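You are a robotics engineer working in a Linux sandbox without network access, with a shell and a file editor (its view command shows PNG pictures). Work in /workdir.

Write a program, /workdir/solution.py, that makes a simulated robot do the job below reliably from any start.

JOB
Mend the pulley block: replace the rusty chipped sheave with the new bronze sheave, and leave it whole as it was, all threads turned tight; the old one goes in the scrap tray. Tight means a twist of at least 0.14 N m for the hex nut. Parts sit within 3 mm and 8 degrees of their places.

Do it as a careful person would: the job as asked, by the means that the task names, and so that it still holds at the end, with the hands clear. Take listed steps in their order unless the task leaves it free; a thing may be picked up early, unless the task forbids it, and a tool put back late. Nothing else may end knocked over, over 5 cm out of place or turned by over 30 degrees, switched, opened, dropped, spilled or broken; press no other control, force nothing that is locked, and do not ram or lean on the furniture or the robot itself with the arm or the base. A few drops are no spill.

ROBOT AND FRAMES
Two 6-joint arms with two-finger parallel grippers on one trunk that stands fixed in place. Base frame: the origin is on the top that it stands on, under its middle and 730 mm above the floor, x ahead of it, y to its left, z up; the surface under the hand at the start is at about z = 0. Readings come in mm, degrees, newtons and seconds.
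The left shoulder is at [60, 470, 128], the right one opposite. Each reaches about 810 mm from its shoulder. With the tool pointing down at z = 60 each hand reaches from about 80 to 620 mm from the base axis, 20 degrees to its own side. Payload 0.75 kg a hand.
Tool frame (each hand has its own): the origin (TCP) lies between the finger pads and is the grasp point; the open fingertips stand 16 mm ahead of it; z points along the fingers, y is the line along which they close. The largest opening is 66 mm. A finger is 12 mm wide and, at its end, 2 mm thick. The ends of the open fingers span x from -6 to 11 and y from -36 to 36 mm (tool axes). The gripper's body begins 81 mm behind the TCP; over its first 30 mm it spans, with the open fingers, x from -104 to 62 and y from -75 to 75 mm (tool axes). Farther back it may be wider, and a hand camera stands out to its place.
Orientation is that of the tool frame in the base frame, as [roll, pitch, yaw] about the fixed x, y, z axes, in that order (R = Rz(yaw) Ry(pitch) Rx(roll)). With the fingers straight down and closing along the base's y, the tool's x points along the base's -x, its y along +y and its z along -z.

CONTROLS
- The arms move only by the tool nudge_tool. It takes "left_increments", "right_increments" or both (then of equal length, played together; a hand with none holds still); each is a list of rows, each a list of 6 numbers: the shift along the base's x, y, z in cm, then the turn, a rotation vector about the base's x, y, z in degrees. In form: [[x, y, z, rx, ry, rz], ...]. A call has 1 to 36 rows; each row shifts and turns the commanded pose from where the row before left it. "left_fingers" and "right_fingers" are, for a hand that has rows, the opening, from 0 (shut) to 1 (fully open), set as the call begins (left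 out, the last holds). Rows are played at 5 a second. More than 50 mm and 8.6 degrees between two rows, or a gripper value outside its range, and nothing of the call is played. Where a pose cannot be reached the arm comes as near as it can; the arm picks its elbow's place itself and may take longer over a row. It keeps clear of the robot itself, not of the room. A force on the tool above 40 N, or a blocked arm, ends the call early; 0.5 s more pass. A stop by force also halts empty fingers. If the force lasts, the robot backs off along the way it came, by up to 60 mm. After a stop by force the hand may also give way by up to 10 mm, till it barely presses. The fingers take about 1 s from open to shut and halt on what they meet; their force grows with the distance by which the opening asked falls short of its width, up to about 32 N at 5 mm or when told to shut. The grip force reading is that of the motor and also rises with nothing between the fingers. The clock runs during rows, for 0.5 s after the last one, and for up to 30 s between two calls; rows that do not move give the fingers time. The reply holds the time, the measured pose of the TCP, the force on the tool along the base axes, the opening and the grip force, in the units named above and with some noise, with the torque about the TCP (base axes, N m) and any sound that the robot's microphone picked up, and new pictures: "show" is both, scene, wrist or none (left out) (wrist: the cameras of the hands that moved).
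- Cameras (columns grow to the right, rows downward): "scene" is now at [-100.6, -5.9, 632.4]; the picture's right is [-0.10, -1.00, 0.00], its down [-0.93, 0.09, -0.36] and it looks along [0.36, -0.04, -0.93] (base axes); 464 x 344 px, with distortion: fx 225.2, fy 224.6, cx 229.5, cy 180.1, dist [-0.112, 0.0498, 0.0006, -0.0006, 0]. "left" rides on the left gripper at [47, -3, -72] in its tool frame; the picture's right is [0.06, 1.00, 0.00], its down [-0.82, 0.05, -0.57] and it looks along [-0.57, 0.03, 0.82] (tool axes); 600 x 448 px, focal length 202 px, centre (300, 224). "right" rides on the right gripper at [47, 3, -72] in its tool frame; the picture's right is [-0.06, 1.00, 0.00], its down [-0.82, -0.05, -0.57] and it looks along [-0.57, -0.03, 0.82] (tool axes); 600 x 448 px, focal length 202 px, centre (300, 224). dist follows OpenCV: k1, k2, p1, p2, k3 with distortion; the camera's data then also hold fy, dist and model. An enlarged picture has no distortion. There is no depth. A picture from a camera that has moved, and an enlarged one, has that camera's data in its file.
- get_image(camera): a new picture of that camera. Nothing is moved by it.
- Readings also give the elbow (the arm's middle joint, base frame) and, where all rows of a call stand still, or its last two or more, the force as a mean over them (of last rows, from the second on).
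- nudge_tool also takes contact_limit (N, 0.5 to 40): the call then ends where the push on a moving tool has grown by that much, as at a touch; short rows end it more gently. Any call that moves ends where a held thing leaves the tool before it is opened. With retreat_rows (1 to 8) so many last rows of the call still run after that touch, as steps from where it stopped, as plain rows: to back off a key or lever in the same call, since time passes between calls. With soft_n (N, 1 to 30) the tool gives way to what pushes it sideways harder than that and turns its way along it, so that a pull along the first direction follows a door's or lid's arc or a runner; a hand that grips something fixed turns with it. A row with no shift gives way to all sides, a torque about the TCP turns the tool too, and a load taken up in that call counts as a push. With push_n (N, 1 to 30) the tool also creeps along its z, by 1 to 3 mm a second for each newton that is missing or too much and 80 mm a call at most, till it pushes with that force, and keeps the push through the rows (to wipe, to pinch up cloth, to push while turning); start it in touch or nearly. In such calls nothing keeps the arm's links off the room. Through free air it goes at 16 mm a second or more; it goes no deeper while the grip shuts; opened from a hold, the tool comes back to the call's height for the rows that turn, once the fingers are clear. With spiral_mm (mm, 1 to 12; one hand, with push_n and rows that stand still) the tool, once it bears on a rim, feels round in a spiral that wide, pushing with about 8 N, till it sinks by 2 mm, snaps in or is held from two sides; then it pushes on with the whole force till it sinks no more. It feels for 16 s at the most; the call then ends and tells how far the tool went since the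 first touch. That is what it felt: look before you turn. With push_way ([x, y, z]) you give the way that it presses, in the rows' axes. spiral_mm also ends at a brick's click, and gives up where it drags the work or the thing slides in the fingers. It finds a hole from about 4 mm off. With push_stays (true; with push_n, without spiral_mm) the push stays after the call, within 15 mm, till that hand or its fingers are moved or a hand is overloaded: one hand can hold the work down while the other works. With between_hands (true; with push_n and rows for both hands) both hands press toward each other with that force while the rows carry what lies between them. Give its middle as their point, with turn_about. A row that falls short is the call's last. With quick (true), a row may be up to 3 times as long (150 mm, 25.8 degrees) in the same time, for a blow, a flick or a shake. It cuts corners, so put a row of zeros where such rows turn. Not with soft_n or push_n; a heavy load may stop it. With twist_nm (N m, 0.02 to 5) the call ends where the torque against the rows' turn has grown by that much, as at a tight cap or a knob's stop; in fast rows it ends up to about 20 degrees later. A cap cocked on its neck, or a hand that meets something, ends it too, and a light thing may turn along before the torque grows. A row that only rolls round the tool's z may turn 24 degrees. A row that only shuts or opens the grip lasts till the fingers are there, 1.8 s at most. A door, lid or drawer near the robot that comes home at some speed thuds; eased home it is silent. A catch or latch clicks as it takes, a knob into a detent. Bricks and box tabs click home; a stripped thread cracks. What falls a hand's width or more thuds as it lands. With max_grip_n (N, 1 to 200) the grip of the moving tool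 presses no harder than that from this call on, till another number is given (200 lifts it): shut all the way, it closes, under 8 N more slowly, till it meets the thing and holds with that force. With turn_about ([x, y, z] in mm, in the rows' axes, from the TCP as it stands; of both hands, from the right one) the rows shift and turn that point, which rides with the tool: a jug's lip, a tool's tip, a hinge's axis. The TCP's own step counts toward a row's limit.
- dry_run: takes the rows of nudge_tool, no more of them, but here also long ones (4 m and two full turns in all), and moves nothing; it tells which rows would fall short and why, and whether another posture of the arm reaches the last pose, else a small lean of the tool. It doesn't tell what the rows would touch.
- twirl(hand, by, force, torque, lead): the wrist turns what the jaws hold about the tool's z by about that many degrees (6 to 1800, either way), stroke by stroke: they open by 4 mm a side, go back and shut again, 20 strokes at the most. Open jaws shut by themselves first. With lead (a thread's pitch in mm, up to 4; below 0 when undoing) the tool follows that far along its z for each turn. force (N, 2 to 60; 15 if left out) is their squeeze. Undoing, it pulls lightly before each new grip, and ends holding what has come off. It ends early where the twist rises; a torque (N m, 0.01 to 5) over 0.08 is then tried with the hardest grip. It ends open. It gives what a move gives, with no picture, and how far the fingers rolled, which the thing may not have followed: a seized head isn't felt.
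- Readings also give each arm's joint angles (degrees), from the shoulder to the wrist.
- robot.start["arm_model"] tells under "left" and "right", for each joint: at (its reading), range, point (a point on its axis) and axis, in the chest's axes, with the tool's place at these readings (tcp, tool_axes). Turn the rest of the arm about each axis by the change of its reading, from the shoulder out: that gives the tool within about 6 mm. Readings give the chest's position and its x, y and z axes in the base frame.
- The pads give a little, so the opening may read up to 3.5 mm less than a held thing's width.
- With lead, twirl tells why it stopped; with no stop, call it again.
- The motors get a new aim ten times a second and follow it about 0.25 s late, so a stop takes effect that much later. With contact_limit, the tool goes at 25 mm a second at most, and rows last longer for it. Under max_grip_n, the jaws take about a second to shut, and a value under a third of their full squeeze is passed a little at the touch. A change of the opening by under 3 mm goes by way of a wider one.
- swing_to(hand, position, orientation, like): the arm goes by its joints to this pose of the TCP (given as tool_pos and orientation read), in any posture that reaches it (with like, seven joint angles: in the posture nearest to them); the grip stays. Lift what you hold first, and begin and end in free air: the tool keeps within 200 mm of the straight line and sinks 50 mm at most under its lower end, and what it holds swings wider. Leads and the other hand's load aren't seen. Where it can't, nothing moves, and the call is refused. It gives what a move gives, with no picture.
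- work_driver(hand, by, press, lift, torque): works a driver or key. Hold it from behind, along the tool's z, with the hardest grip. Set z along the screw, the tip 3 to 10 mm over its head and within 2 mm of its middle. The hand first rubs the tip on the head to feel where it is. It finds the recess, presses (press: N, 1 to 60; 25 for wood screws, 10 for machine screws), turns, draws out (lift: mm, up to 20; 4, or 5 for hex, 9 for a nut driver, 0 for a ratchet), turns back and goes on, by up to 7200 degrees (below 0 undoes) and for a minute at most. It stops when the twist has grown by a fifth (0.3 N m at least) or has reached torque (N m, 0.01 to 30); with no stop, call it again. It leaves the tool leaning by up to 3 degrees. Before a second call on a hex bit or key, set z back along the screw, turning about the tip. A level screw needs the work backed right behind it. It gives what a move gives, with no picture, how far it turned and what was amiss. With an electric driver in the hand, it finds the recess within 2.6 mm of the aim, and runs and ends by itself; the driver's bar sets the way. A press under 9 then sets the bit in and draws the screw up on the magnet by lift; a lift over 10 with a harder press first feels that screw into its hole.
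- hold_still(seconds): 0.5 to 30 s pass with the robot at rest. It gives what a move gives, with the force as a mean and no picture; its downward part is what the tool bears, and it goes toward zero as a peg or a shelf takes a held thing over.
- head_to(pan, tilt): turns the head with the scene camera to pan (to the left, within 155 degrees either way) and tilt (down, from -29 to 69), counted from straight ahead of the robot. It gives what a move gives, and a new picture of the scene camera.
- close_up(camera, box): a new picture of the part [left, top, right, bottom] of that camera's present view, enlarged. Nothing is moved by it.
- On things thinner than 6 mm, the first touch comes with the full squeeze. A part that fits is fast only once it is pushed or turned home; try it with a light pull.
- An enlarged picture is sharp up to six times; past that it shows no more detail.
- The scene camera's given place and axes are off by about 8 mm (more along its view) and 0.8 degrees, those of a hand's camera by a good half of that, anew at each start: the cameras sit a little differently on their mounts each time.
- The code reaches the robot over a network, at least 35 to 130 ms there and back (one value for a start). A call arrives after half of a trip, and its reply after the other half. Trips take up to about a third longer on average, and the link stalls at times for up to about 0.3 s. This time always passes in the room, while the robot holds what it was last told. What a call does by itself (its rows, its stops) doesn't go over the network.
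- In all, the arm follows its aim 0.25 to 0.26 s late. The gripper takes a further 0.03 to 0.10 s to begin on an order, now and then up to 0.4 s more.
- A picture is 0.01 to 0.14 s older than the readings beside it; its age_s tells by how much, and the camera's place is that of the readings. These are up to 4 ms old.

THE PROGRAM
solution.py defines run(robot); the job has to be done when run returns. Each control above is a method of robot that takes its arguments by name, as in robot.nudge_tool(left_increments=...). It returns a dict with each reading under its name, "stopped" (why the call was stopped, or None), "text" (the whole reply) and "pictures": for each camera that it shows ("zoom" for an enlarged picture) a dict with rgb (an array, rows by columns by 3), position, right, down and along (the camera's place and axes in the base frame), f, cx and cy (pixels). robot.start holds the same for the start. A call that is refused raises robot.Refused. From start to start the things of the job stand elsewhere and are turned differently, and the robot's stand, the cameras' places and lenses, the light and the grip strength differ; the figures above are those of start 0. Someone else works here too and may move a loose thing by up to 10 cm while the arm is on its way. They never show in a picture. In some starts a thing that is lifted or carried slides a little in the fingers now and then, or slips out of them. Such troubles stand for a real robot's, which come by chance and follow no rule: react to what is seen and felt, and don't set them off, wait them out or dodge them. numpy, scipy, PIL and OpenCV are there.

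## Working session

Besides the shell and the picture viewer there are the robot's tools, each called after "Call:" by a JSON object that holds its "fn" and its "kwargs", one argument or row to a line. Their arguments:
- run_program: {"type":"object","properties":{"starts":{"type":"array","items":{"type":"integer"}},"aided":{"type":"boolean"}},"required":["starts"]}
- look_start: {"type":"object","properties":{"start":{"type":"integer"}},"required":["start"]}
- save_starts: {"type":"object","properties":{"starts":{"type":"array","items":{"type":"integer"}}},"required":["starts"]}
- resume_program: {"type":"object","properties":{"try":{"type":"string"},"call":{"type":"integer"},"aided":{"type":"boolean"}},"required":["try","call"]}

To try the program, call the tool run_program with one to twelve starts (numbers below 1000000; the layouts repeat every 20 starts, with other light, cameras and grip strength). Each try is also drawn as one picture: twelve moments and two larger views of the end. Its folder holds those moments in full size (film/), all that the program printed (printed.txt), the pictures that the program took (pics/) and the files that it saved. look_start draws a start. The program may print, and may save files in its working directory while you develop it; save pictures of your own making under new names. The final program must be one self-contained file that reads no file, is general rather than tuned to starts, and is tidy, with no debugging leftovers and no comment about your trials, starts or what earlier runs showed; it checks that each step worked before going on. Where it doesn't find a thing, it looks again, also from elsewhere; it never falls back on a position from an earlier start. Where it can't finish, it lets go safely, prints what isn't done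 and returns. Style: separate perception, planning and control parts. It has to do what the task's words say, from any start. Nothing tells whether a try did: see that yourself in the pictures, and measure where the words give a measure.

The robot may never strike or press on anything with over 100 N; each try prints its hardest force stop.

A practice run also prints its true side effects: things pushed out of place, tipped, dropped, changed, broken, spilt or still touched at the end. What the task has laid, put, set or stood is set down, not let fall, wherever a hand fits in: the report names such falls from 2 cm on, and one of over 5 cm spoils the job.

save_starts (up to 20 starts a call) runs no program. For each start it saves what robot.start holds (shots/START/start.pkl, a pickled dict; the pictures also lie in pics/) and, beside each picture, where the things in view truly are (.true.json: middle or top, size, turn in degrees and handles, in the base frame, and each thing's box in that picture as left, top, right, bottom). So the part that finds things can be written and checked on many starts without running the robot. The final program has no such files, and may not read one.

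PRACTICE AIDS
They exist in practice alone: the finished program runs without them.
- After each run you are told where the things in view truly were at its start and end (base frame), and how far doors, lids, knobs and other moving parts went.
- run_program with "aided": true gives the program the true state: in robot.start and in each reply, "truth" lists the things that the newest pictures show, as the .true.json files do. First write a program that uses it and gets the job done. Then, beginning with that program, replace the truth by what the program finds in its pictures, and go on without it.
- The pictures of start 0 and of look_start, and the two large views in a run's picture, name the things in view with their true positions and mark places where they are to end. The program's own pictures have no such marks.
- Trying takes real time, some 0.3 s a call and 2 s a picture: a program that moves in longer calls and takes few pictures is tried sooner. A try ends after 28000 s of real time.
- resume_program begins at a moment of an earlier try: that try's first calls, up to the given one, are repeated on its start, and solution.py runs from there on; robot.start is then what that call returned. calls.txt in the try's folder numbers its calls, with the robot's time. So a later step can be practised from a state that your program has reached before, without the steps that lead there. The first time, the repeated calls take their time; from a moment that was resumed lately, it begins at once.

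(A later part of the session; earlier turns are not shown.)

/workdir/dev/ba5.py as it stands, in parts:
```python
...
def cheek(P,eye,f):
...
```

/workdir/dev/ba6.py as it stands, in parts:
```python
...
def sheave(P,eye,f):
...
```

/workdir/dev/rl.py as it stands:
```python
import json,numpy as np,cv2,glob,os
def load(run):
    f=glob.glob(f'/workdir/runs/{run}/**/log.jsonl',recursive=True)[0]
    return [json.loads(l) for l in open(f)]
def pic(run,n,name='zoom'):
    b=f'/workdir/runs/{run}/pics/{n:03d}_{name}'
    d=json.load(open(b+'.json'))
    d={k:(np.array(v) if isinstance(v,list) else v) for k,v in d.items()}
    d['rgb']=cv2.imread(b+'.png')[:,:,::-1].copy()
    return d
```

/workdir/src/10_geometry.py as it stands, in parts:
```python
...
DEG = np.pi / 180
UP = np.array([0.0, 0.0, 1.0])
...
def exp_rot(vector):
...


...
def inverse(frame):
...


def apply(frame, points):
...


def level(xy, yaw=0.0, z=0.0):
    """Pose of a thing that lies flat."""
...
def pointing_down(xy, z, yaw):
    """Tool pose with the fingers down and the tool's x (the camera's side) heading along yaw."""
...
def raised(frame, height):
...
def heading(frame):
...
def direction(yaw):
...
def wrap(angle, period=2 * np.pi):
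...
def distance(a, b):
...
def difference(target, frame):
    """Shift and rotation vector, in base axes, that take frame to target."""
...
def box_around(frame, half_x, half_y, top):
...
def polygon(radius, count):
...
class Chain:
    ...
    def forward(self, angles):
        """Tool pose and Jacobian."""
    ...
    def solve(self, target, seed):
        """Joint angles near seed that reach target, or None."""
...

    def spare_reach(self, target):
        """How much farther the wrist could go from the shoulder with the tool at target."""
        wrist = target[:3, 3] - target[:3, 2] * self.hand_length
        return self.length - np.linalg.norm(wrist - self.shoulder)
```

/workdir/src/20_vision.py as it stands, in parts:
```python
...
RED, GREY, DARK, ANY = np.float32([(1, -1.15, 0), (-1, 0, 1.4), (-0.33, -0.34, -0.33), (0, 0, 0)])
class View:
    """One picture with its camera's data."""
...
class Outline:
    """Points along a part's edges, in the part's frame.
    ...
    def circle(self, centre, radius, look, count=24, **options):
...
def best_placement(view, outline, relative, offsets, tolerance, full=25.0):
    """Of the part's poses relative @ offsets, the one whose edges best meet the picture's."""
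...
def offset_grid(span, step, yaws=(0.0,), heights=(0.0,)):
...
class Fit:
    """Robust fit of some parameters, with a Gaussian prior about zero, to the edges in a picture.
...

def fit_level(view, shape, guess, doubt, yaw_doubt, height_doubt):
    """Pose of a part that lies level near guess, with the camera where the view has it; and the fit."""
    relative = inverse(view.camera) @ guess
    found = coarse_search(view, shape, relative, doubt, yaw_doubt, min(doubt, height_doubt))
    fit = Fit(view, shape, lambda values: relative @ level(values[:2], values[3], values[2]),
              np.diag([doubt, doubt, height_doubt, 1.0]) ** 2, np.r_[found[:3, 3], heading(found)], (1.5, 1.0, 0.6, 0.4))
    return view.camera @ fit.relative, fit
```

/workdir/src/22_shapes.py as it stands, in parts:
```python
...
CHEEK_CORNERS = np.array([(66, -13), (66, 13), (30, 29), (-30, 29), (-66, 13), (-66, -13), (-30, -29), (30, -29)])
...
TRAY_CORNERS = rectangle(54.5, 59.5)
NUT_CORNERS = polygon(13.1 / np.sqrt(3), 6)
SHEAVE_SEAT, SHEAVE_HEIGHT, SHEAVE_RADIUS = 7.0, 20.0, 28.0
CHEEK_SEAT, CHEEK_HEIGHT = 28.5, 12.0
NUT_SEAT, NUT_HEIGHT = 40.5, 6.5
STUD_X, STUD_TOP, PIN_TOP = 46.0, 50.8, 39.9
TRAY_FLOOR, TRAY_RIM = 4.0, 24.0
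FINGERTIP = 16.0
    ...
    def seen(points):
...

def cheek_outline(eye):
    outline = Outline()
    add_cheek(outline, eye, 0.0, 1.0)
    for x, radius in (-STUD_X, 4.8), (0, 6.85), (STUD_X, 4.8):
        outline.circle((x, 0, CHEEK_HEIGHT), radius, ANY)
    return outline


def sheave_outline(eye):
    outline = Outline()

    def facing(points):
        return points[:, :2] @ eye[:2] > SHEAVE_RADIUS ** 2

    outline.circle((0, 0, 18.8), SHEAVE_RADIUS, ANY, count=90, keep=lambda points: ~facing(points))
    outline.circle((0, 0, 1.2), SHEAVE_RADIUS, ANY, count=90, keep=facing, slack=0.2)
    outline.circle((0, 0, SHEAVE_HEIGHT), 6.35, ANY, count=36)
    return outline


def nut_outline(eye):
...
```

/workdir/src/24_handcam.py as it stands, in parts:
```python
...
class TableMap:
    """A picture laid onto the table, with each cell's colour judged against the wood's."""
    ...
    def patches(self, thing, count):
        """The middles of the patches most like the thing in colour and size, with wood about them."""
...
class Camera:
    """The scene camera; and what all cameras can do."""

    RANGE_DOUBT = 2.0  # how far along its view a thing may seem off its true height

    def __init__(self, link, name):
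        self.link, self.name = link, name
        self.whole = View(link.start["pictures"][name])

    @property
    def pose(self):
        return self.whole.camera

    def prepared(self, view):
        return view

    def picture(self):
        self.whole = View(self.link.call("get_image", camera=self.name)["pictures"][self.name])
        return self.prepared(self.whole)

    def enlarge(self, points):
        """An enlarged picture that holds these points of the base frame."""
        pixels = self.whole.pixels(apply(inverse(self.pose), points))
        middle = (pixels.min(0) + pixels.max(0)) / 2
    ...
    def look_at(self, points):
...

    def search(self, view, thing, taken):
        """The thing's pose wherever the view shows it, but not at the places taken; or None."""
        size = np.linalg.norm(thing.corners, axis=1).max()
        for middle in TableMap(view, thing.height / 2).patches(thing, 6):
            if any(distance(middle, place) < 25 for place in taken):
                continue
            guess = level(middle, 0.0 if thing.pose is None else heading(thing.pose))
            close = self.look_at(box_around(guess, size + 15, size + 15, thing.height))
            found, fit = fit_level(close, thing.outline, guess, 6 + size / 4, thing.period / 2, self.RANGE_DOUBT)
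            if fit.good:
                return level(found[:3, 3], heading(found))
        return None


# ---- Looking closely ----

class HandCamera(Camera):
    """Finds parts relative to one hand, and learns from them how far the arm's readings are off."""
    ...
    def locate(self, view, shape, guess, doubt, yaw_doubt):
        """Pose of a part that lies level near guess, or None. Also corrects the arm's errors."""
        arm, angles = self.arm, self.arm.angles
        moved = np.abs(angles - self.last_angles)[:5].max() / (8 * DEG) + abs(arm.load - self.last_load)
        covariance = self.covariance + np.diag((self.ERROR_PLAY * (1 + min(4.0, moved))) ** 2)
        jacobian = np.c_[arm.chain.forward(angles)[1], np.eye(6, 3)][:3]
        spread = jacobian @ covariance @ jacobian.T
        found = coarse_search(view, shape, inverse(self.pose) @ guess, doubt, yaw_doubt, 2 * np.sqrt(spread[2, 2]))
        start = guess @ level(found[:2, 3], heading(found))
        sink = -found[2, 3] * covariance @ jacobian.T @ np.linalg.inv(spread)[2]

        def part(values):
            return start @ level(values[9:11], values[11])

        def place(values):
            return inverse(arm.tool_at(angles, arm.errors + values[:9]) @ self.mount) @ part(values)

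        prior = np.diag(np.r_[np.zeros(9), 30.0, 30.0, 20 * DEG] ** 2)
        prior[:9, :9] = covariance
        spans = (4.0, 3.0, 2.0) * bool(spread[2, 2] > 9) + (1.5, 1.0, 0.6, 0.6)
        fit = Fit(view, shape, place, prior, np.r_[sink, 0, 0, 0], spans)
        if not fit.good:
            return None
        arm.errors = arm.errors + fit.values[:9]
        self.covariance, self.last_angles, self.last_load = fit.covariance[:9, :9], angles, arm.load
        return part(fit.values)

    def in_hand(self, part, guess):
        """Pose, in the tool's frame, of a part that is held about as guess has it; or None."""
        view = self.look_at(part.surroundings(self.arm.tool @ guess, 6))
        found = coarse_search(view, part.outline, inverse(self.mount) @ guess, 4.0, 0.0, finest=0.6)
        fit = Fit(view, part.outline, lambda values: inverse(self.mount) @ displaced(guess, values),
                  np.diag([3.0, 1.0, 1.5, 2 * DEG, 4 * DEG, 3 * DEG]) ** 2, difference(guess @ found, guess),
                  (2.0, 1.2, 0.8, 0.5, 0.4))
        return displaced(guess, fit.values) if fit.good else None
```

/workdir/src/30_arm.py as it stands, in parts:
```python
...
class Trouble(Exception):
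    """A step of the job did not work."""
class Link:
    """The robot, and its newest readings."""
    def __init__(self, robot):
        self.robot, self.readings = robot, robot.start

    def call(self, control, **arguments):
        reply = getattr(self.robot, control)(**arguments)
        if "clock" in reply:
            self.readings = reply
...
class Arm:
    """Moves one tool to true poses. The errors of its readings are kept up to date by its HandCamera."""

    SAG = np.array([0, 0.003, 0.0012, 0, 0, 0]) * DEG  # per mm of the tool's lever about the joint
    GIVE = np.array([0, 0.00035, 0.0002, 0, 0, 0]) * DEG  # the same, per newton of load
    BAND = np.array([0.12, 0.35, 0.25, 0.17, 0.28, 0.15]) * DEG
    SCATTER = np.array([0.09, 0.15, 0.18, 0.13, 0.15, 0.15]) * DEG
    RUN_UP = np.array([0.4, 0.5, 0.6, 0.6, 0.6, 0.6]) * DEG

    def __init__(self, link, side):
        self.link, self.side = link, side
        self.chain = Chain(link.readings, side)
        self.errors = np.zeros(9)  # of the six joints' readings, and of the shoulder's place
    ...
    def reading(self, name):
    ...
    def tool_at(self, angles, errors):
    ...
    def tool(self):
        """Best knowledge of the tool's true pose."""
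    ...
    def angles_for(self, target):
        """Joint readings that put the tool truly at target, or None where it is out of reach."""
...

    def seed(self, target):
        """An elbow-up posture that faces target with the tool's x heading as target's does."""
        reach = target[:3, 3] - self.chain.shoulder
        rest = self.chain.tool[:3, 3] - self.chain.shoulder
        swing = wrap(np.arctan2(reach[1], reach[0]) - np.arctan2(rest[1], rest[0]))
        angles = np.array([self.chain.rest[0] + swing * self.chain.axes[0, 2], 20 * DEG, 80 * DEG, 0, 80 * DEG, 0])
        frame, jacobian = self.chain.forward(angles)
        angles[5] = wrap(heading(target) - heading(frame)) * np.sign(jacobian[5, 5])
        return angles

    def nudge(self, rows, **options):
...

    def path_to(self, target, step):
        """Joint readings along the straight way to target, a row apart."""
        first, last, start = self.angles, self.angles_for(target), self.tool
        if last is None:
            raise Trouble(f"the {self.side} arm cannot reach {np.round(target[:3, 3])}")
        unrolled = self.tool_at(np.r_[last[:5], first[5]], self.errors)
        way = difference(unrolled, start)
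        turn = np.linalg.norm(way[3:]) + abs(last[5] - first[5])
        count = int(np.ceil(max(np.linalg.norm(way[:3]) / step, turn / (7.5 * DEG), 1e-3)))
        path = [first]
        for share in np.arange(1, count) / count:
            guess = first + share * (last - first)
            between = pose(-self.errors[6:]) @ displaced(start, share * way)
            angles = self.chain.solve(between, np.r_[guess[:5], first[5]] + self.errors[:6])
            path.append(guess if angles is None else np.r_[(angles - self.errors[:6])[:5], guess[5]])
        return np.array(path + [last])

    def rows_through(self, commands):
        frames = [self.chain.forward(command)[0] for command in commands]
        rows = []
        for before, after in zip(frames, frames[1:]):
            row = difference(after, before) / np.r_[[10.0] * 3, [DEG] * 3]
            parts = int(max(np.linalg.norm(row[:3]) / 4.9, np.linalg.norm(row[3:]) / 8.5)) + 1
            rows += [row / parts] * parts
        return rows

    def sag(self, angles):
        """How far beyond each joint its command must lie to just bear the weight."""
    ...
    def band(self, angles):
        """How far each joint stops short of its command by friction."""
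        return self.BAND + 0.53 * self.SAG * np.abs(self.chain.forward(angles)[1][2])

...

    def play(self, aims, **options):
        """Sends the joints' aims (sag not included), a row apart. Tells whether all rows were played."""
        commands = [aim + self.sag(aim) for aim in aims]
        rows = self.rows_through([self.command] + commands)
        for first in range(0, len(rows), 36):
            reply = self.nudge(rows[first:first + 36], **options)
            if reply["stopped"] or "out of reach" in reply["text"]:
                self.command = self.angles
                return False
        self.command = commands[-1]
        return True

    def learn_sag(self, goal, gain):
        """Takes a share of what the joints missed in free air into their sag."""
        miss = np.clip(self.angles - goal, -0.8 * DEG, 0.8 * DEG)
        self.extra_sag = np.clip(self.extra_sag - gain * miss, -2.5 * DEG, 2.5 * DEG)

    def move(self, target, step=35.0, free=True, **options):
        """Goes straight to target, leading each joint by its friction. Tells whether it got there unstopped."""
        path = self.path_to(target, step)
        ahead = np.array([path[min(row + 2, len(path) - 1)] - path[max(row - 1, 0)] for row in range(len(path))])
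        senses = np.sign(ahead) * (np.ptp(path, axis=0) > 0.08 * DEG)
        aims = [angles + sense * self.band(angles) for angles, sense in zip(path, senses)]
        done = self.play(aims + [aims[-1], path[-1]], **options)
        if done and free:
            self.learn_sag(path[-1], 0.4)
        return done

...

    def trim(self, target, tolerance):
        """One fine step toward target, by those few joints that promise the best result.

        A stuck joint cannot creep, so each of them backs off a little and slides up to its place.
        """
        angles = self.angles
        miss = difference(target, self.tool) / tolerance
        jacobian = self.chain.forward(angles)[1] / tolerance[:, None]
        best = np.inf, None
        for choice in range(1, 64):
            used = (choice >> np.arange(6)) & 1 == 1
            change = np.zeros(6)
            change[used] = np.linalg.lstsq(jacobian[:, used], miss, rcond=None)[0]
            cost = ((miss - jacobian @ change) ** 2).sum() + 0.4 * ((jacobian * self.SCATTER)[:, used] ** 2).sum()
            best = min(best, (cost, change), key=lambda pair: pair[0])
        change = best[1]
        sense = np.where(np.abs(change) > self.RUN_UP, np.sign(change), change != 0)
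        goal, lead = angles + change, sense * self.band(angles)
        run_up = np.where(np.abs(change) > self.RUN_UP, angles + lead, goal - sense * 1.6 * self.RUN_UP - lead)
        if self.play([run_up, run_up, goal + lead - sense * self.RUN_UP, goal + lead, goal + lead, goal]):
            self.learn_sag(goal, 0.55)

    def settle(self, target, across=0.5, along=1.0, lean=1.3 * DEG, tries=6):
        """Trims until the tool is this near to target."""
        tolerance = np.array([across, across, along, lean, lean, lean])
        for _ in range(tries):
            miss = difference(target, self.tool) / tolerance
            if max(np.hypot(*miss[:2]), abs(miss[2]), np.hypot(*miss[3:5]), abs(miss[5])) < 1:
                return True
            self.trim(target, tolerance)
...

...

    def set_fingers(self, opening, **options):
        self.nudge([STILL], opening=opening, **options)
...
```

View /workdir/v/m.png

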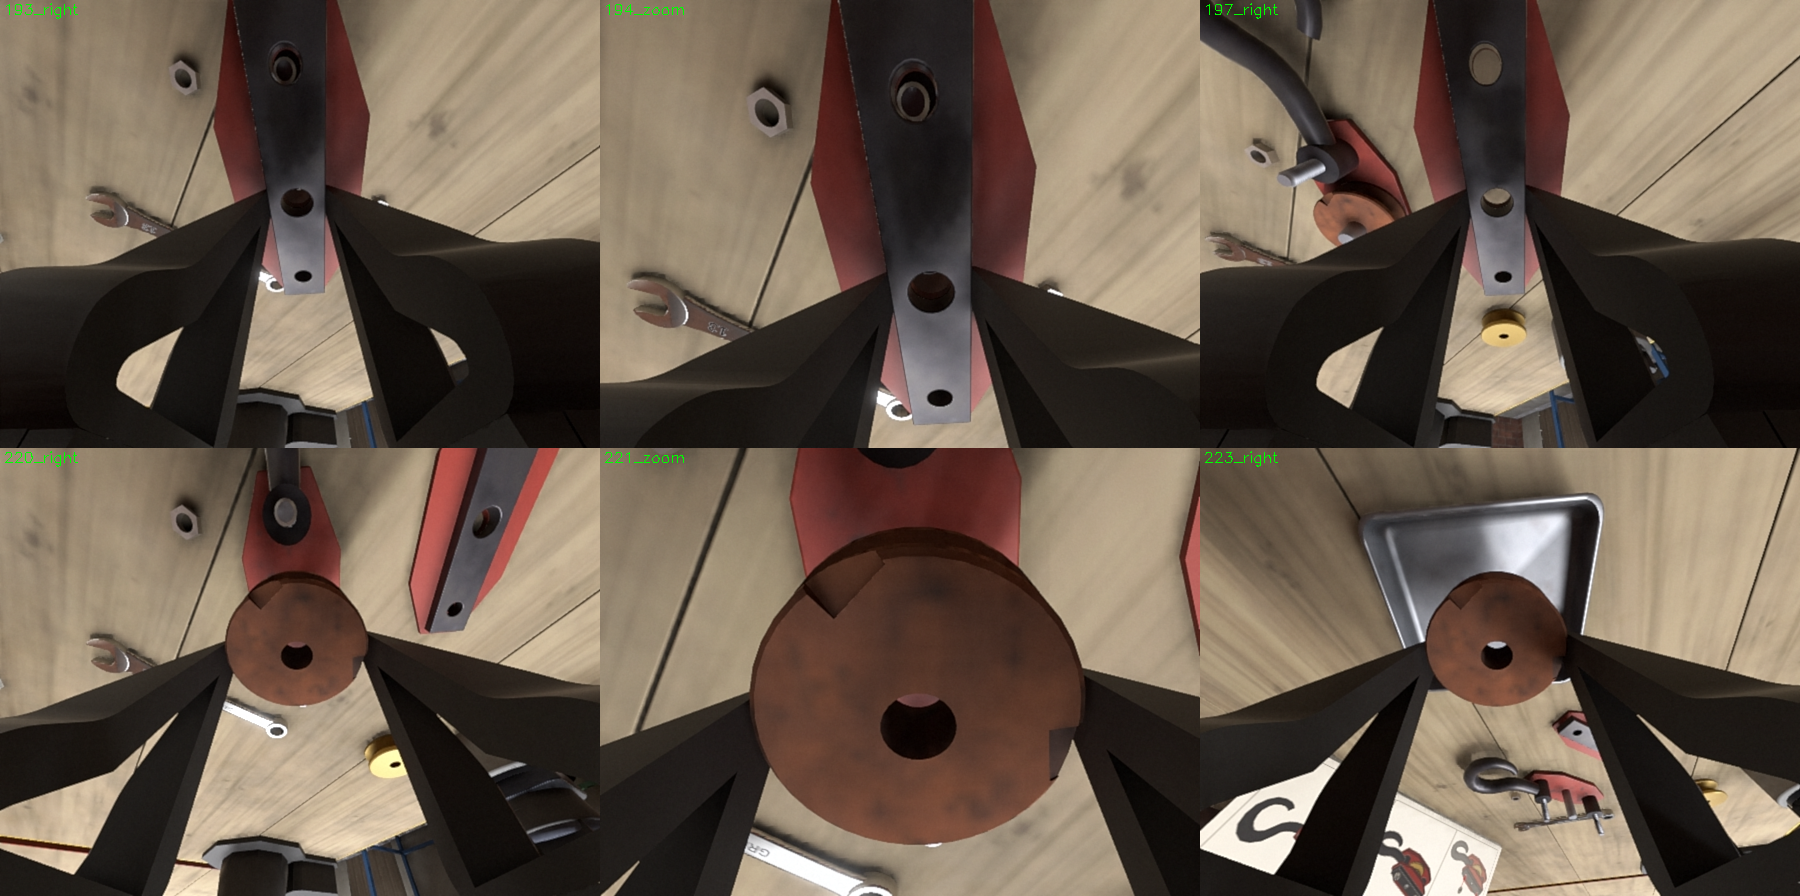

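```bash
cd /workdir; cp -r src dev/src_backup_1; cat src/10* src/20* src/22* src/23* src/24* src/30* > /tmp/lib.py; python3 - <<'E'
import pickle,sys
exec(open('/tmp/lib.py').read())
class R: start=pickle.load(open('shots/0/start.pkl','rb'))
link=Link(R); A=Arm(link,'right')
print(A.chain.length,A.chain.hand_length,A.chain.shoulder,A.chain.limits/DEG, A.chain.points)
for z in (17,60,75,88,100):
    for r in range(500,640):
        t=pointing_down(A.chain.points[0][:2]+r*direction(1.0),z,0)
        q=A.angles_for(t)
        if q is None: print(z,r,A.chain.spare_reach(t),last/DEG); break
        last=q
for r in (150,175,200,225,250,500,540,560,570):
    t=pointing_down(A.chain.points[0][:2]+r*direction(1.0),88,0); print(r,A.angles_for(t)/DEG,A.chain.spare_reach(t))
print(A.angles_for(pointing_down((280,-370),220,np.pi))/DEG)
E
```

```text
605.887789094325 199.72443516004745 [  59.9 -470.   127.8] [[-175.  175.]
 [-104.   70.]
 [   2.  178.]
 [-175.  175.]
 [-105.  126.]
 [-175.  175.]] [[  59.9 -470.    79.8]
 [  59.9 -470.   127.8]
 [ 187.5 -286.2  336.3]
 [ 297.4 -127.8  389.8]
 [ 352.4  -48.7  416.5]
 [ 351.3  -49.9  311.8]]
17 599 0.32313097057556206 [ 5.72943956e+01  6.64180300e+01  1.91021675e+01 -3.68511619e-02
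  9.44566745e+01 -1.22750031e+02]
60 592 -0.6334855468021487 [ 5.72944460e+01  6.39819471e+01  1.56893806e+01 -3.76789713e-02
  1.00305543e+02 -1.22753985e+02]
75 588 -0.19041513933575516 [ 5.72944754e+01  6.16368333e+01  1.74582434e+01 -3.77838535e-02
  1.00881794e+02 -1.22754359e+02]
88 585 -0.5780590465742534 [ 5.72944976e+01  6.11501230e+01  1.58914905e+01 -3.81932328e-02
  1.02935257e+02 -1.22755789e+02]
100 582 -0.9746429321611458 [ 5.72945202e+01  6.12623722e+01  1.33028743e+01 -3.87636901e-02
  1.05411623e+02 -1.22757556e+02]
150 [ 5.73070947e+01 -3.54662390e+01  1.48821723e+02 -3.85928632e-02
  6.66214019e+01 -1.22718124e+02] 386.6257883708521
175 [ 5.73046720e+01 -2.93567464e+01  1.45186814e+02 -3.92629399e-02
  6.41468176e+01 -1.22718619e+02] 368.82065733359303
200 [ 5.73028552e+01 -2.37234382e+01  1.41250584e+02 -3.97851675e-02
  6.24497390e+01 -1.22719070e+02] 349.8100177801005
225 [ 5.73014424e+01 -1.84812970e+01  1.37047058e+02 -4.01314080e-02
  6.14111230e+01 -1.22719629e+02] 329.8428200018595
250 [ 5.73003123e+01 -1.35525036e+01  1.32597477e+02 -4.02980635e-02
  6.09319100e+01 -1.22720359e+02] 309.1120741827773
500 [ 5.72952283e+01  3.13762269e+01  7.11796013e+01 -3.67530825e-02
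  7.74210480e+01 -1.22737775e+02] 80.9346245536583
540 [ 5.72948519e+01  4.08255582e+01  5.45652105e+01 -3.63781945e-02
  8.45861057e+01 -1.22742988e+02] 42.70413791004182
560 [ 5.72946839e+01  4.69450885e+01  4.33240655e+01 -3.64819855e-02
  8.97077193e+01 -1.22746564e+02] 23.49975267765865
570 [ 5.72946043e+01  5.08848030e+01  3.59009109e+01 -3.67269003e-02
  9.31911586e+01 -1.22748971e+02] 13.877801880206903
[ 2.44344529e+01 -2.21685696e+01  1.13765596e+02  1.94589188e-02
  8.84423965e+01  2.43925265e+01]
```

```bash
cd /workdir; python3 - <<'E'
import sys,glob,os; sys.path.insert(0,'dev')
from rl import *
for run in sorted(os.listdir('runs')):
    try: L=load(run)
    except Exception as e: continue
    m=[(e['r']['right_elbow'][1],e['r']['right_joint angles'][:2],e['r']['right_tool_pos'],e['r']['stopped']) for e in L if 'right_elbow' in e['r'] and 'stopped' in e['r']]
    l=[(e['r']['left_elbow'][1],e['r']['left_joint angles'][:2],e['r']['left_tool_pos'],e['r']['stopped']) for e in L if 'left_elbow' in e['r'] and 'stopped' in e['r']]
    if m and (min(m)[0]<-480 or max(l)[0]>480): print(run,min(m,key=lambda a:a[0]),max(l,key=lambda a:a[0]))
    for e in L:
        if e['r'].get('stopped') and 'twist' not in e['r']['stopped'] and 'torque' not in e['r']['stopped'] and run.startswith('010'): print('  ',e['n'],e['r']['stopped'],e['r']['right_elbow'],e['r']['right_joint angles'],e['r']['right_tool_pos'])
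E
grep -i "side\|touch\|force" runs/010*/printed.txt | head
```

```text
003_start1 (-505.9, [35.1, -22.9], [251.9, -333.1, 253.4], None) (509.2, [36.2, -23.5], [248.6, 330.1, 255.8], None)
003_start9 (-509.1, [36.4, -23.5], [248.4, -331.2, 249.8], None) (508.0, [35.8, -23.3], [249.3, 331.3, 260.1], None)
004_start9 (-456.0, [36.7, -6.7], [302.6, -288.8, 337.7], None) (501.1, [18.6, -29.5], [250.1, 403.0, 259.5], None)
005_start9 (-456.0, [36.7, -6.7], [302.6, -288.8, 337.7], None) (502.0, [19.0, -29.8], [248.7, 401.8, 261.4], None)
006_start17 (-542.1, [70.9, -25.6], [117.7, -291.0, 95.3], None) (541.1, [71.6, -25.3], [115.4, 291.0, 94.2], None)
006_start37 (-541.1, [71.1, -25.5], [117.0, -291.6, 95.0], None) (543.1, [71.2, -25.8], [116.9, 291.6, 95.9], None)
006_start5 (-521.1, [70.4, -21.5], [125.5, -280.4, 91.1], None) (526.0, [70.9, -22.4], [126.6, 278.2, 95.6], 'stopped in row 2 (right hand): the arm was blocked (upper arm on something outside); the commanded pose is now the measured one')
006_start7 (-542.0, [71.5, -25.7], [117.0, -291.1, 96.0], None) (541.8, [71.1, -25.7], [117.7, 290.0, 95.5], None)
007_start1 (-391.9, [50.2, 8.1], [313.5, -165.6, 260.0], None) (484.8, [16.3, -21.0], [298.9, 401.0, 251.2], None)
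007_start13 (-417.0, [49.3, 2.1], [295.1, -196.3, 293.1], None) (484.2, [16.2, -20.5], [300.2, 399.6, 252.3], None)
007_start9 (-456.0, [36.7, -6.7], [302.6, -288.8, 337.7], None) (484.1, [15.8, -20.7], [300.2, 401.5, 253.5], None)
008_start1 (-391.9, [50.2, 8.1], [313.5, -165.6, 260.0], None) (484.1, [16.1, -20.7], [299.5, 400.7, 250.6], None)
008_start13 (-417.0, [49.3, 2.1], [295.1, -196.3, 293.1], None) (484.0, [16.3, -20.4], [300.2, 399.5, 251.6], None)
008_start19 (-481.1, [15.9, -18.7], [298.5, -402.5, 256.5], None) (484.1, [16.2, -20.7], [299.8, 400.4, 250.1], None)
008_start9 (-456.0, [36.7, -6.7], [302.6, -288.8, 337.7], None) (484.1, [16.0, -20.7], [299.9, 401.0, 253.3], None)
009_start13 (-417.0, [49.3, 2.1], [295.1, -196.3, 293.1], None) (484.1, [16.3, -20.5], [300.1, 399.4, 252.4], None)
009_start19 (-484.9, [16.8, -20.8], [297.8, -405.9, 248.6], None) (484.0, [16.3, -20.6], [300.2, 400.2, 250.1], None)
009_start3 (-484.1, [15.9, -20.7], [298.4, -396.9, 247.3], None) (484.1, [16.3, -20.5], [299.5, 399.4, 250.8], None)
009_start9 (-456.0, [36.7, -6.7], [302.6, -288.8, 337.7], None) (484.0, [15.8, -20.5], [300.3, 401.4, 253.5], None)
010_start0 (-489.0, [19.5, -21.7], [289.9, -389.0, 229.6], None) (489.1, [19.1, -22.1], [290.0, 390.7, 231.2], None)
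010_start1 (-516.9, [75.7, -20.3], [114.5, -252.7, 107.5], None) (488.9, [19.3, -22.1], [289.6, 389.8, 230.8], None)
010_start15 (-489.2, [19.0, -22.2], [289.7, -390.9, 232.0], None) (565.0, [77.0, -29.8], [100.2, 297.7, 98.4], None)
```

View /workdir/runs/010_start1/film.png

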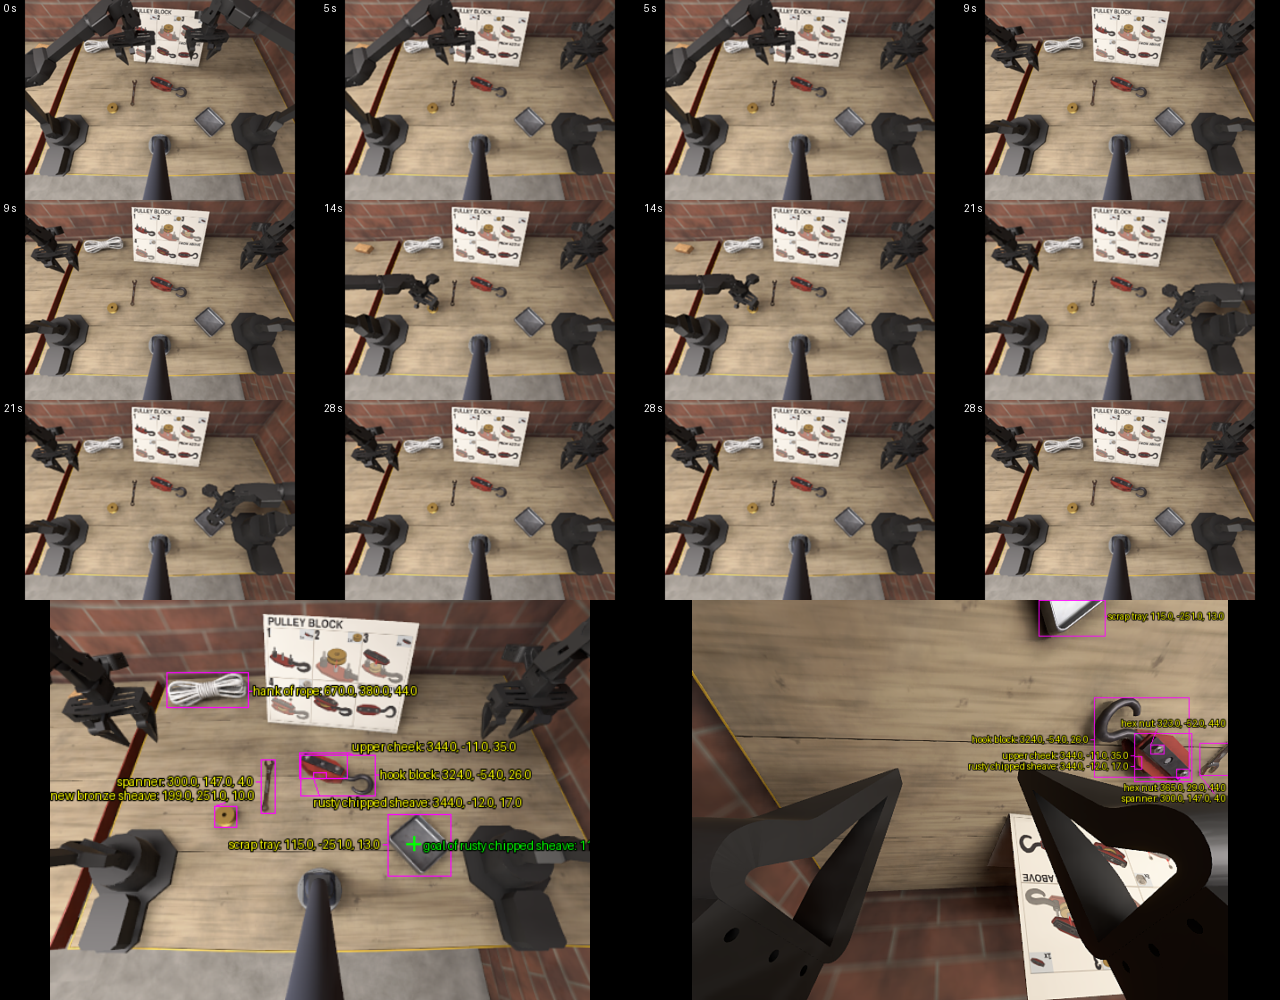

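```bash
cd /workdir; python3 - <<'E'
import re
def sub(f,a,b,n=1):
    s=open(f).read(); assert s.count(a)>=1,(f,a); open(f,'w').write(s.replace(a,b) if n==0 else s.replace(a,b,n))
f='src/22_shapes.py'
sub(f,'TRAY_FLOOR, TRAY_RIM = 4.0, 24.0','TRAY_FLOOR, TRAY_RIM = 4.0, 21.5')
sub(f,'outline.circle((0, 0, 18.8), SHEAVE_RADIUS','outline.circle((0, 0, 19.0), SHEAVE_RADIUS')
sub(f,'outline.circle((0, 0, 1.2), SHEAVE_RADIUS','outline.circle((0, 0, 2.2), SHEAVE_RADIUS')
sub(f,'6.35, ANY','6.4, ANY')
sub(f,'''def cheek_outline(eye):''','''def nearest_stud_outline(eye):
    outline = Outline()
    outline.circle((np.sign(eye[0]) * STUD_X, 0, STUD_TOP), 3.15, ANY, count=44)
    return outline


def cheek_outline(eye):''')
sub('src/20_vision.py','\n\n\n\ndef fit_level','\n\n\ndef fit_level')
E
cat > src/00_header.py <<'E'
"""Mends a pulley block: takes it apart, scraps its rusty sheave, fits the bronze one and screws it together again.

Perception fits outlines of the parts to the pictures. Planning chooses hands, headings, routes and free
spots. Control moves the soft arms by sight and touch. The job ties them together and repeats a step that fails.
"""
E
cat > src/23_things.py <<'E'


# ---- The things of the job, and what is known of them ----

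class Thing:
    """Something on the table. Its pose is None until it has been seen."""

    name, colour, outline = "", "", None
    corners, height = None, 0.0
    period = np.pi  # the least turn after which it looks the same
    pose = None

    @property
    def radius(self):
        return np.linalg.norm(self.corners, axis=1).max()

    def hull(self, frame):
        return apply(frame, [(*corner, z) for corner in self.corners for z in (0, self.height)])

    def surroundings(self, frame, margin):
        return box_around(frame, *(self.corners.max(0) + margin), self.height)


class Tray(Thing):
    name, colour, outline = "scrap tray", "grey", staticmethod(tray_outline)
    corners, height = TRAY_CORNERS, 26.0


class Part(Thing):
    """A thing that is taken off the block or put on it. While it is mounted, the block's pose gives its own."""

    width = opening = 0.0  # of the fingers: on it, and to go round it
    grip_height = grip_ahead = 0.0  # of the fingertips above its underside; of its middle along the tool's x
    grip_play = 1.5  # how far off its middle the fingers may shut
    weight = 0.0  # N
    entry = 0.0  # height of the tips of the posts that it goes over
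    holes = [(0.0, 0.0, 0.0)]

    def __init__(self, name, seat, mounted):
        self.name, self.seat, self.mounted = name, seat, mounted

    def grasp(self, frame, yaw):
        """The tool's pose for gripping the part at frame, heading as near to yaw as its shape allows."""
        if self.period:
            yaw += wrap(heading(frame) - yaw, self.period)
        return pointing_down(frame[:2, 3] - self.grip_ahead * direction(yaw),
                             frame[2, 3] + self.grip_height + FINGERTIP, yaw)


class Sheave(Part):
    outline, corners, height, period = staticmethod(sheave_outline), polygon(28.5, 16), SHEAVE_HEIGHT, 0.0
    width, opening, grip_height, grip_ahead, weight, entry = 55.2, 66.0, 2.8, 2.5, 3.2, PIN_TOP
    turns_on_seat = (0.0, np.pi)  # the fingers fit only beside the block's long sides

    def __init__(self, name, colour, mounted):
        super().__init__(name, pose(UP * SHEAVE_SEAT), mounted)
        self.colour = colour


class Cheek(Part):
    colour, outline, corners, height = "red", staticmethod(cheek_outline), CHEEK_CORNERS, CHEEK_HEIGHT
    width, opening, grip_height, grip_ahead, weight, entry = 23.7, 40.0, 6.6, 3.0, 3.7, STUD_TOP
    holes = [(-STUD_X, 0.0, 0.0), (STUD_X, 0.0, 0.0)]
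    turns_on_seat = (0.0,)

    def __init__(self):
        super().__init__("upper cheek", pose(UP * CHEEK_SEAT), True)


class Nut(Part):
    colour, outline, corners, height, period = "any", staticmethod(loose_nut_outline), NUT_CORNERS, NUT_HEIGHT, 60 * DEG
    width, opening, grip_play, entry = 12.0, 32.0, 0.7, STUD_TOP
    PITCH, THREAD = 1.25, 7.2

    def __init__(self, name, end):
        super().__init__(name, pose((end * STUD_X, 0, NUT_SEAT)), True)
        self.turns_on_seat = np.pi * (end > 0) + np.arange(-90, 91, 30) * DEG  # with the camera over the block
        self.lift = 0.0  # how far up its thread it stands
        self.tight = True

    @property
    def grip_height(self):
        return max(2.2, self.lift + 1.2) if self.mounted else 1.3


class Block(Thing):
    """The lower cheek with its hook, studs and pin."""

    name, colour, corners, height = "pulley block", "red", CHEEK_CORNERS, STUD_TOP

    def __init__(self, cheek, sheaves):
        self.cheek, self.sheaves = cheek, sheaves

    @property
    def outline(self):
        if self.cheek.mounted:
            return closed_block_outline
        return block_with_sheave_outline if any(sheave.mounted for sheave in self.sheaves) else open_block_outline

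    def place_of(self, part):
        return self.pose @ part.seat if part.mounted else part.pose
E
python3 - <<'E'
def sub(f,a,b,n=1):
    s=open(f).read(); assert s.count(a)>=1,(f,a); open(f,'w').write(s.replace(a,b) if n==0 else s.replace(a,b,n))
f='/workdir/src/24_handcam.py'
s=open(f).read()
a=s.index('    def search(self'); b=s.index('\n\n# ---- Looking closely')
s=s[:a]+'''    def examine(self, thing, guess, doubt, yaw_doubt):
        """The pose of a thing that lies level near guess, or None."""
        view = self.look_at(box_around(guess, thing.radius + doubt, thing.radius + doubt, thing.height))
        found, fit = fit_level(view, thing.outline, guess, doubt, min(yaw_doubt, thing.period / 2), self.RANGE_DOUBT)
        return level(found[:3, 3], heading(found), guess[2, 3]) if fit.good else None

    def search(self, view, thing, taken):
        """The thing's pose wherever the view shows it, but not at the places taken; or None."""
        for middle in TableMap(view, thing.height / 2).patches(thing, 6):
            if all(distance(middle, place) > 25 for place in taken):
                guess = level(middle, 0.0 if thing.pose is None else heading(thing.pose))
                found = self.examine(thing, guess, 6 + thing.radius / 4, np.pi)
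                if found is not None:
                    return found
        return None


class Scene:
    """What lies where, kept up to date with the scene camera."""

    GAZES = [(0, 62), (30, 55), (-30, 55)]  # the head's pan and tilt, degrees

    def __init__(self, link):
        self.link, self.camera = link, Camera(link, "scene")
        self.old, self.new = Sheave("rusty sheave", "rust", True), Sheave("bronze sheave", "bronze", False)
        self.nuts = [Nut("first nut", 1), Nut("second nut", -1)]
        self.cheek, self.tray = Cheek(), Tray()
        self.block = Block(self.cheek, (self.old, self.new))
        self.table = None

    def loose_parts(self):
        return [part for part in (self.old, self.new, self.cheek, *self.nuts) if not part.mounted]

    def others(self, thing):
        return [other for other in (self.block, self.tray, *self.loose_parts())
                if other is not thing and other.pose is not None]

    def search(self, camera, view, thing):
        found = camera.search(view, thing, [other.pose[:3, 3] for other in self.others(thing)])
        if found is not None:
            thing.pose = found
        return found is not None

    def confirm(self, thing):
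        found = None if thing.pose is None else self.camera.examine(thing, thing.pose, 15.0, 30 * DEG)
        if found is not None:
            thing.pose = found
        return found is not None

    def survey(self, things):
        """Maps the table and looks for these things. Returns those that it does not see."""
        for pan, down in self.GAZES:
            view = self.camera.whole = View(self.link.call("head_to", pan=pan, tilt=down)["pictures"]["scene"])
            if pan == 0:
                self.table = TableMap(view, 0.0)
            things = [thing for thing in things if not self.confirm(thing) and not self.search(self.camera, view, thing)]
            if not things:
                break
        return things
'''+s[b:]
open(f,'w').write(s)
sub(f,'30.0, 30.0, 20 * DEG] ** 2)','30.0, 30.0, 3 * yaw_doubt + 1e-4] ** 2)')
sub(f,'''    def in_hand(self''','''    def on_stud(self, seat, lift):
        """Pose of the nut that stands about lift above its seat, or None."""
        guess = raised(seat, lift)
        view = self.look_at(box_around(guess, 14, 14, 10))
        relative = inverse(view.camera) @ guess
        offsets = offset_grid(0.4, 0.4, np.arange(-30, 30, 4) * DEG, np.arange(-lift - 1, 10 - lift, 0.7))
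        found = best_placement(view, nut_outline(inverse(relative)[:3, 3]), relative, offsets, 0.4)
        fit = Fit(view, nut_outline, lambda values: relative @ level(values[:2], values[3], values[2]),
                  np.diag([0.3, 0.3, 10.0, 1.0]) ** 2, np.r_[found[:3, 3], heading(found)], (0.8, 0.5, 0.3))
        return view.camera @ fit.relative if fit.good else None

    def in_hand(self''')

f='/workdir/src/30_arm.py'
sub(f,'''        self.robot, self.readings = robot, robot.start

    def call(self, control, **arguments):
        reply = getattr(self.robot, control)(**arguments)
''','''        self.robot = robot
        self.start = self.readings = robot.start

    def call(self, control, **arguments):
        try:
            reply = getattr(self.robot, control)(**arguments)
        except self.robot.Refused as refusal:
            raise Trouble(f"{control} was refused: {refusal}") from refusal
''')
sub(f,'GIVE = np.array([0, 0.00035, 0.0002, 0, 0, 0])','GIVE = np.array([0, 0.00022, 0.00025, 0, 0, 0])')
sub(f,'''    @property
    def angles(self):''','''    @property
    def twist(self):
        """The torque (N m) with which the tool turns clockwise what it holds."""
        return -float(self.reading("wrist_torque") @ self.tool[:3, 2])

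    @property
    def angles(self):''')
s=open(f).read()
a=s.index('    def path_to(self'); b=s.index('    def rows_through')
s=s[:a]+'''    def path_to(self, target, via, step):
        """Joint readings along the way through the points via to target, a row apart."""
        first, last, start = self.angles, self.angles_for(target), self.tool
        if last is None:
            raise Trouble(f"the {self.side} arm cannot reach {np.round(target[:3, 3])}")
        corners = np.array([start[:3, 3], *via, target[:3, 3]])
        lengths = np.cumsum(np.r_[0, np.linalg.norm(np.diff(corners, axis=0), axis=1)])
        swing = difference(self.tool_at(np.r_[last[:5], first[5]], self.errors), start)[3:]
        turn = np.linalg.norm(swing) + abs(last[5] - first[5])
        count = int(np.ceil(max(lengths[-1] / step, turn / (7.5 * DEG), 1e-3)))
        path = [first]
        for share in np.arange(1, count) / count:
            guess = first + share * (last - first)
            position = [np.interp(share * lengths[-1], lengths, values) for values in corners.T]
            between = pose(position - self.errors[6:], exp_rot(share * swing) @ start[:3, :3])
            angles = self.chain.solve(between, np.r_[guess[:5], first[5]] + self.errors[:6])
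            path.append(guess if angles is None else np.r_[(angles - self.errors[:6])[:5], guess[5]])
        return np.array(path + [last])

'''+s[b:]
a=s.index('    def settle(self'); b=s.index('    def set_fingers')
s=s[:a]+'''    def settle(self, target, across, along, lean=1.5 * DEG):
        """Trims until the fingertips are this near to where they are at target, or six times."""
        tolerance = np.array([across, across, along, lean, lean, lean])
        for _ in range(6):
            miss = self.fingertip_miss(target) / tolerance
            if max(np.hypot(*miss[:2]), abs(miss[2]), np.hypot(*miss[3:5]), abs(miss[5])) < 1:
                return
            self.trim(target, tolerance)

    def roll(self, turn, rise=0.0, step=23.5 * DEG, **options):
        """Turns the last joint alone, after raising the command by rise. Tells whether it went unstopped."""
        count = max(1, int(np.ceil(abs(turn) / step)))
        frame, jacobian = self.chain.forward(self.command)
        rows = [np.r_[UP * rise / 10, 0, 0, 0]] * bool(rise) + [np.r_[0, 0, 0, jacobian[3:, 5] * turn / count / DEG]] * count
        command = self.chain.solve(raised(frame, rise), self.command)
        if command is None:
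            raise Trouble(f"the {self.side} arm is at the end of its reach")
        return self.send(rows, command + turn * np.eye(6)[5], **options)

'''+s[b:]
a=s.index('    def play(self'); b=s.index('    def learn_sag')
s=s[:a]+'''    def send(self, rows, command, **options):
        """Plays rows that end at this joint command. Tells whether all of them were played."""
        for first in range(0, len(rows), 36):
            reply = self.nudge(rows[first:first + 36], **options)
            if reply["stopped"] or "out of reach" in reply["text"]:
                self.command = self.angles
                return False
        self.command = command
        return True

    def play(self, aims, **options):
        """Sends the joints' aims (sag not included), a row apart. Tells whether all of them were played."""
        commands = [aim + self.sag(aim) for aim in aims]
        return self.send(self.rows_through([self.command] + commands), commands[-1], **options)

'''+s[b:]
open(f,'w').write(s)
sub(f,'''    def move(self, target, step=35.0, free=True, **options):
        """Goes straight to target, leading each joint by its friction. Tells whether it got there unstopped."""
        path = self.path_to(target, step)''','''    def move(self, target, step=35.0, via=(), free=True, **options):
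        """Goes to target, leading each joint by its friction. Tells whether it got there unstopped."""
        path = self.path_to(target, via, step)''')
sub(f,'return self.BAND + 0.53 * self.SAG * np.abs','return self.BAND + (0.53 * self.SAG + 0.4 * self.load * self.GIVE) * np.abs')
sub(f,'''    def trim(self, target, tolerance):''','''    def fingertip_miss(self, target):
        return difference(target @ pose(UP * FINGERTIP), self.tool @ pose(UP * FINGERTIP))

    def trim(self, target, tolerance):''')
sub(f,'''        miss = difference(target, self.tool) / tolerance
        jacobian = self.chain.forward(angles)[1] / tolerance[:, None]
''','''        frame, jacobian = self.chain.forward(angles)
        jacobian[:3] += np.cross(jacobian[3:].T, frame[:3, 2] * FINGERTIP).T
        miss, jacobian = self.fingertip_miss(target) / tolerance, jacobian / tolerance[:, None]
''')
sub(f,'''    def seed(self''','''    def spare_reach(self, target):
        return self.chain.spare_reach(pose(-self.errors[6:]) @ target)

    def seed(self''')
E
grep -h "twist\|^first" runs/009_start9/out.txt | cut -c1-170 | head -30
```

```text
first 159.0 w 11.9 p [ 299.02 -105.04   58.38] j6 159.6 F [ 3.4  3.3 -1. ] M 0.039 t 42.9
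first 158.3 w 11.9 p [ 298.25 -105.82   58.32] j6 159.0 F [-1.6 -4.1 -0.1] M 0.094 t 43.8
first 157.6 w 11.9 p [ 298.28 -105.84   58.32] j6 158.1 F [ 1.5  1.5 -0.7] M 0.116 t 44.6
first 156.9 w 11.9 p [ 298.36 -105.85   58.31] j6 157.6 F [ 0.8  0.2 -0.9] M 0.082 t 45.4
first 156.2 w 11.9 p [ 298.35 -105.81   58.33] j6 156.9 F [1.2 0.  0.5] M 0.101 t 46.1
first 153.2 w 11.9 p [ 298.27 -105.82   58.32] j6 153.8 F [0.8 2.1 0. ] M 0.018 t 46.9
first 150.2 w 11.9 p [ 298.24 -105.81   58.31] j6 150.3 F [-1.5 -0.4 -0.3] M 0.022 t 47.6
first 147.2 w 11.9 p [ 298.27 -105.83   58.39] j6 147.1 F [-0.3  0.1 -0.3] M 0.041 t 48.4
    ok=A.roll(turn,rise,23.5*DEG if total+turn<5*2*np.pi else 8*DEG,twist_nm=0.13); total+=A.angles[5]-q; print(k,ok,round(total/2/np.pi,2),state(),tr())
```

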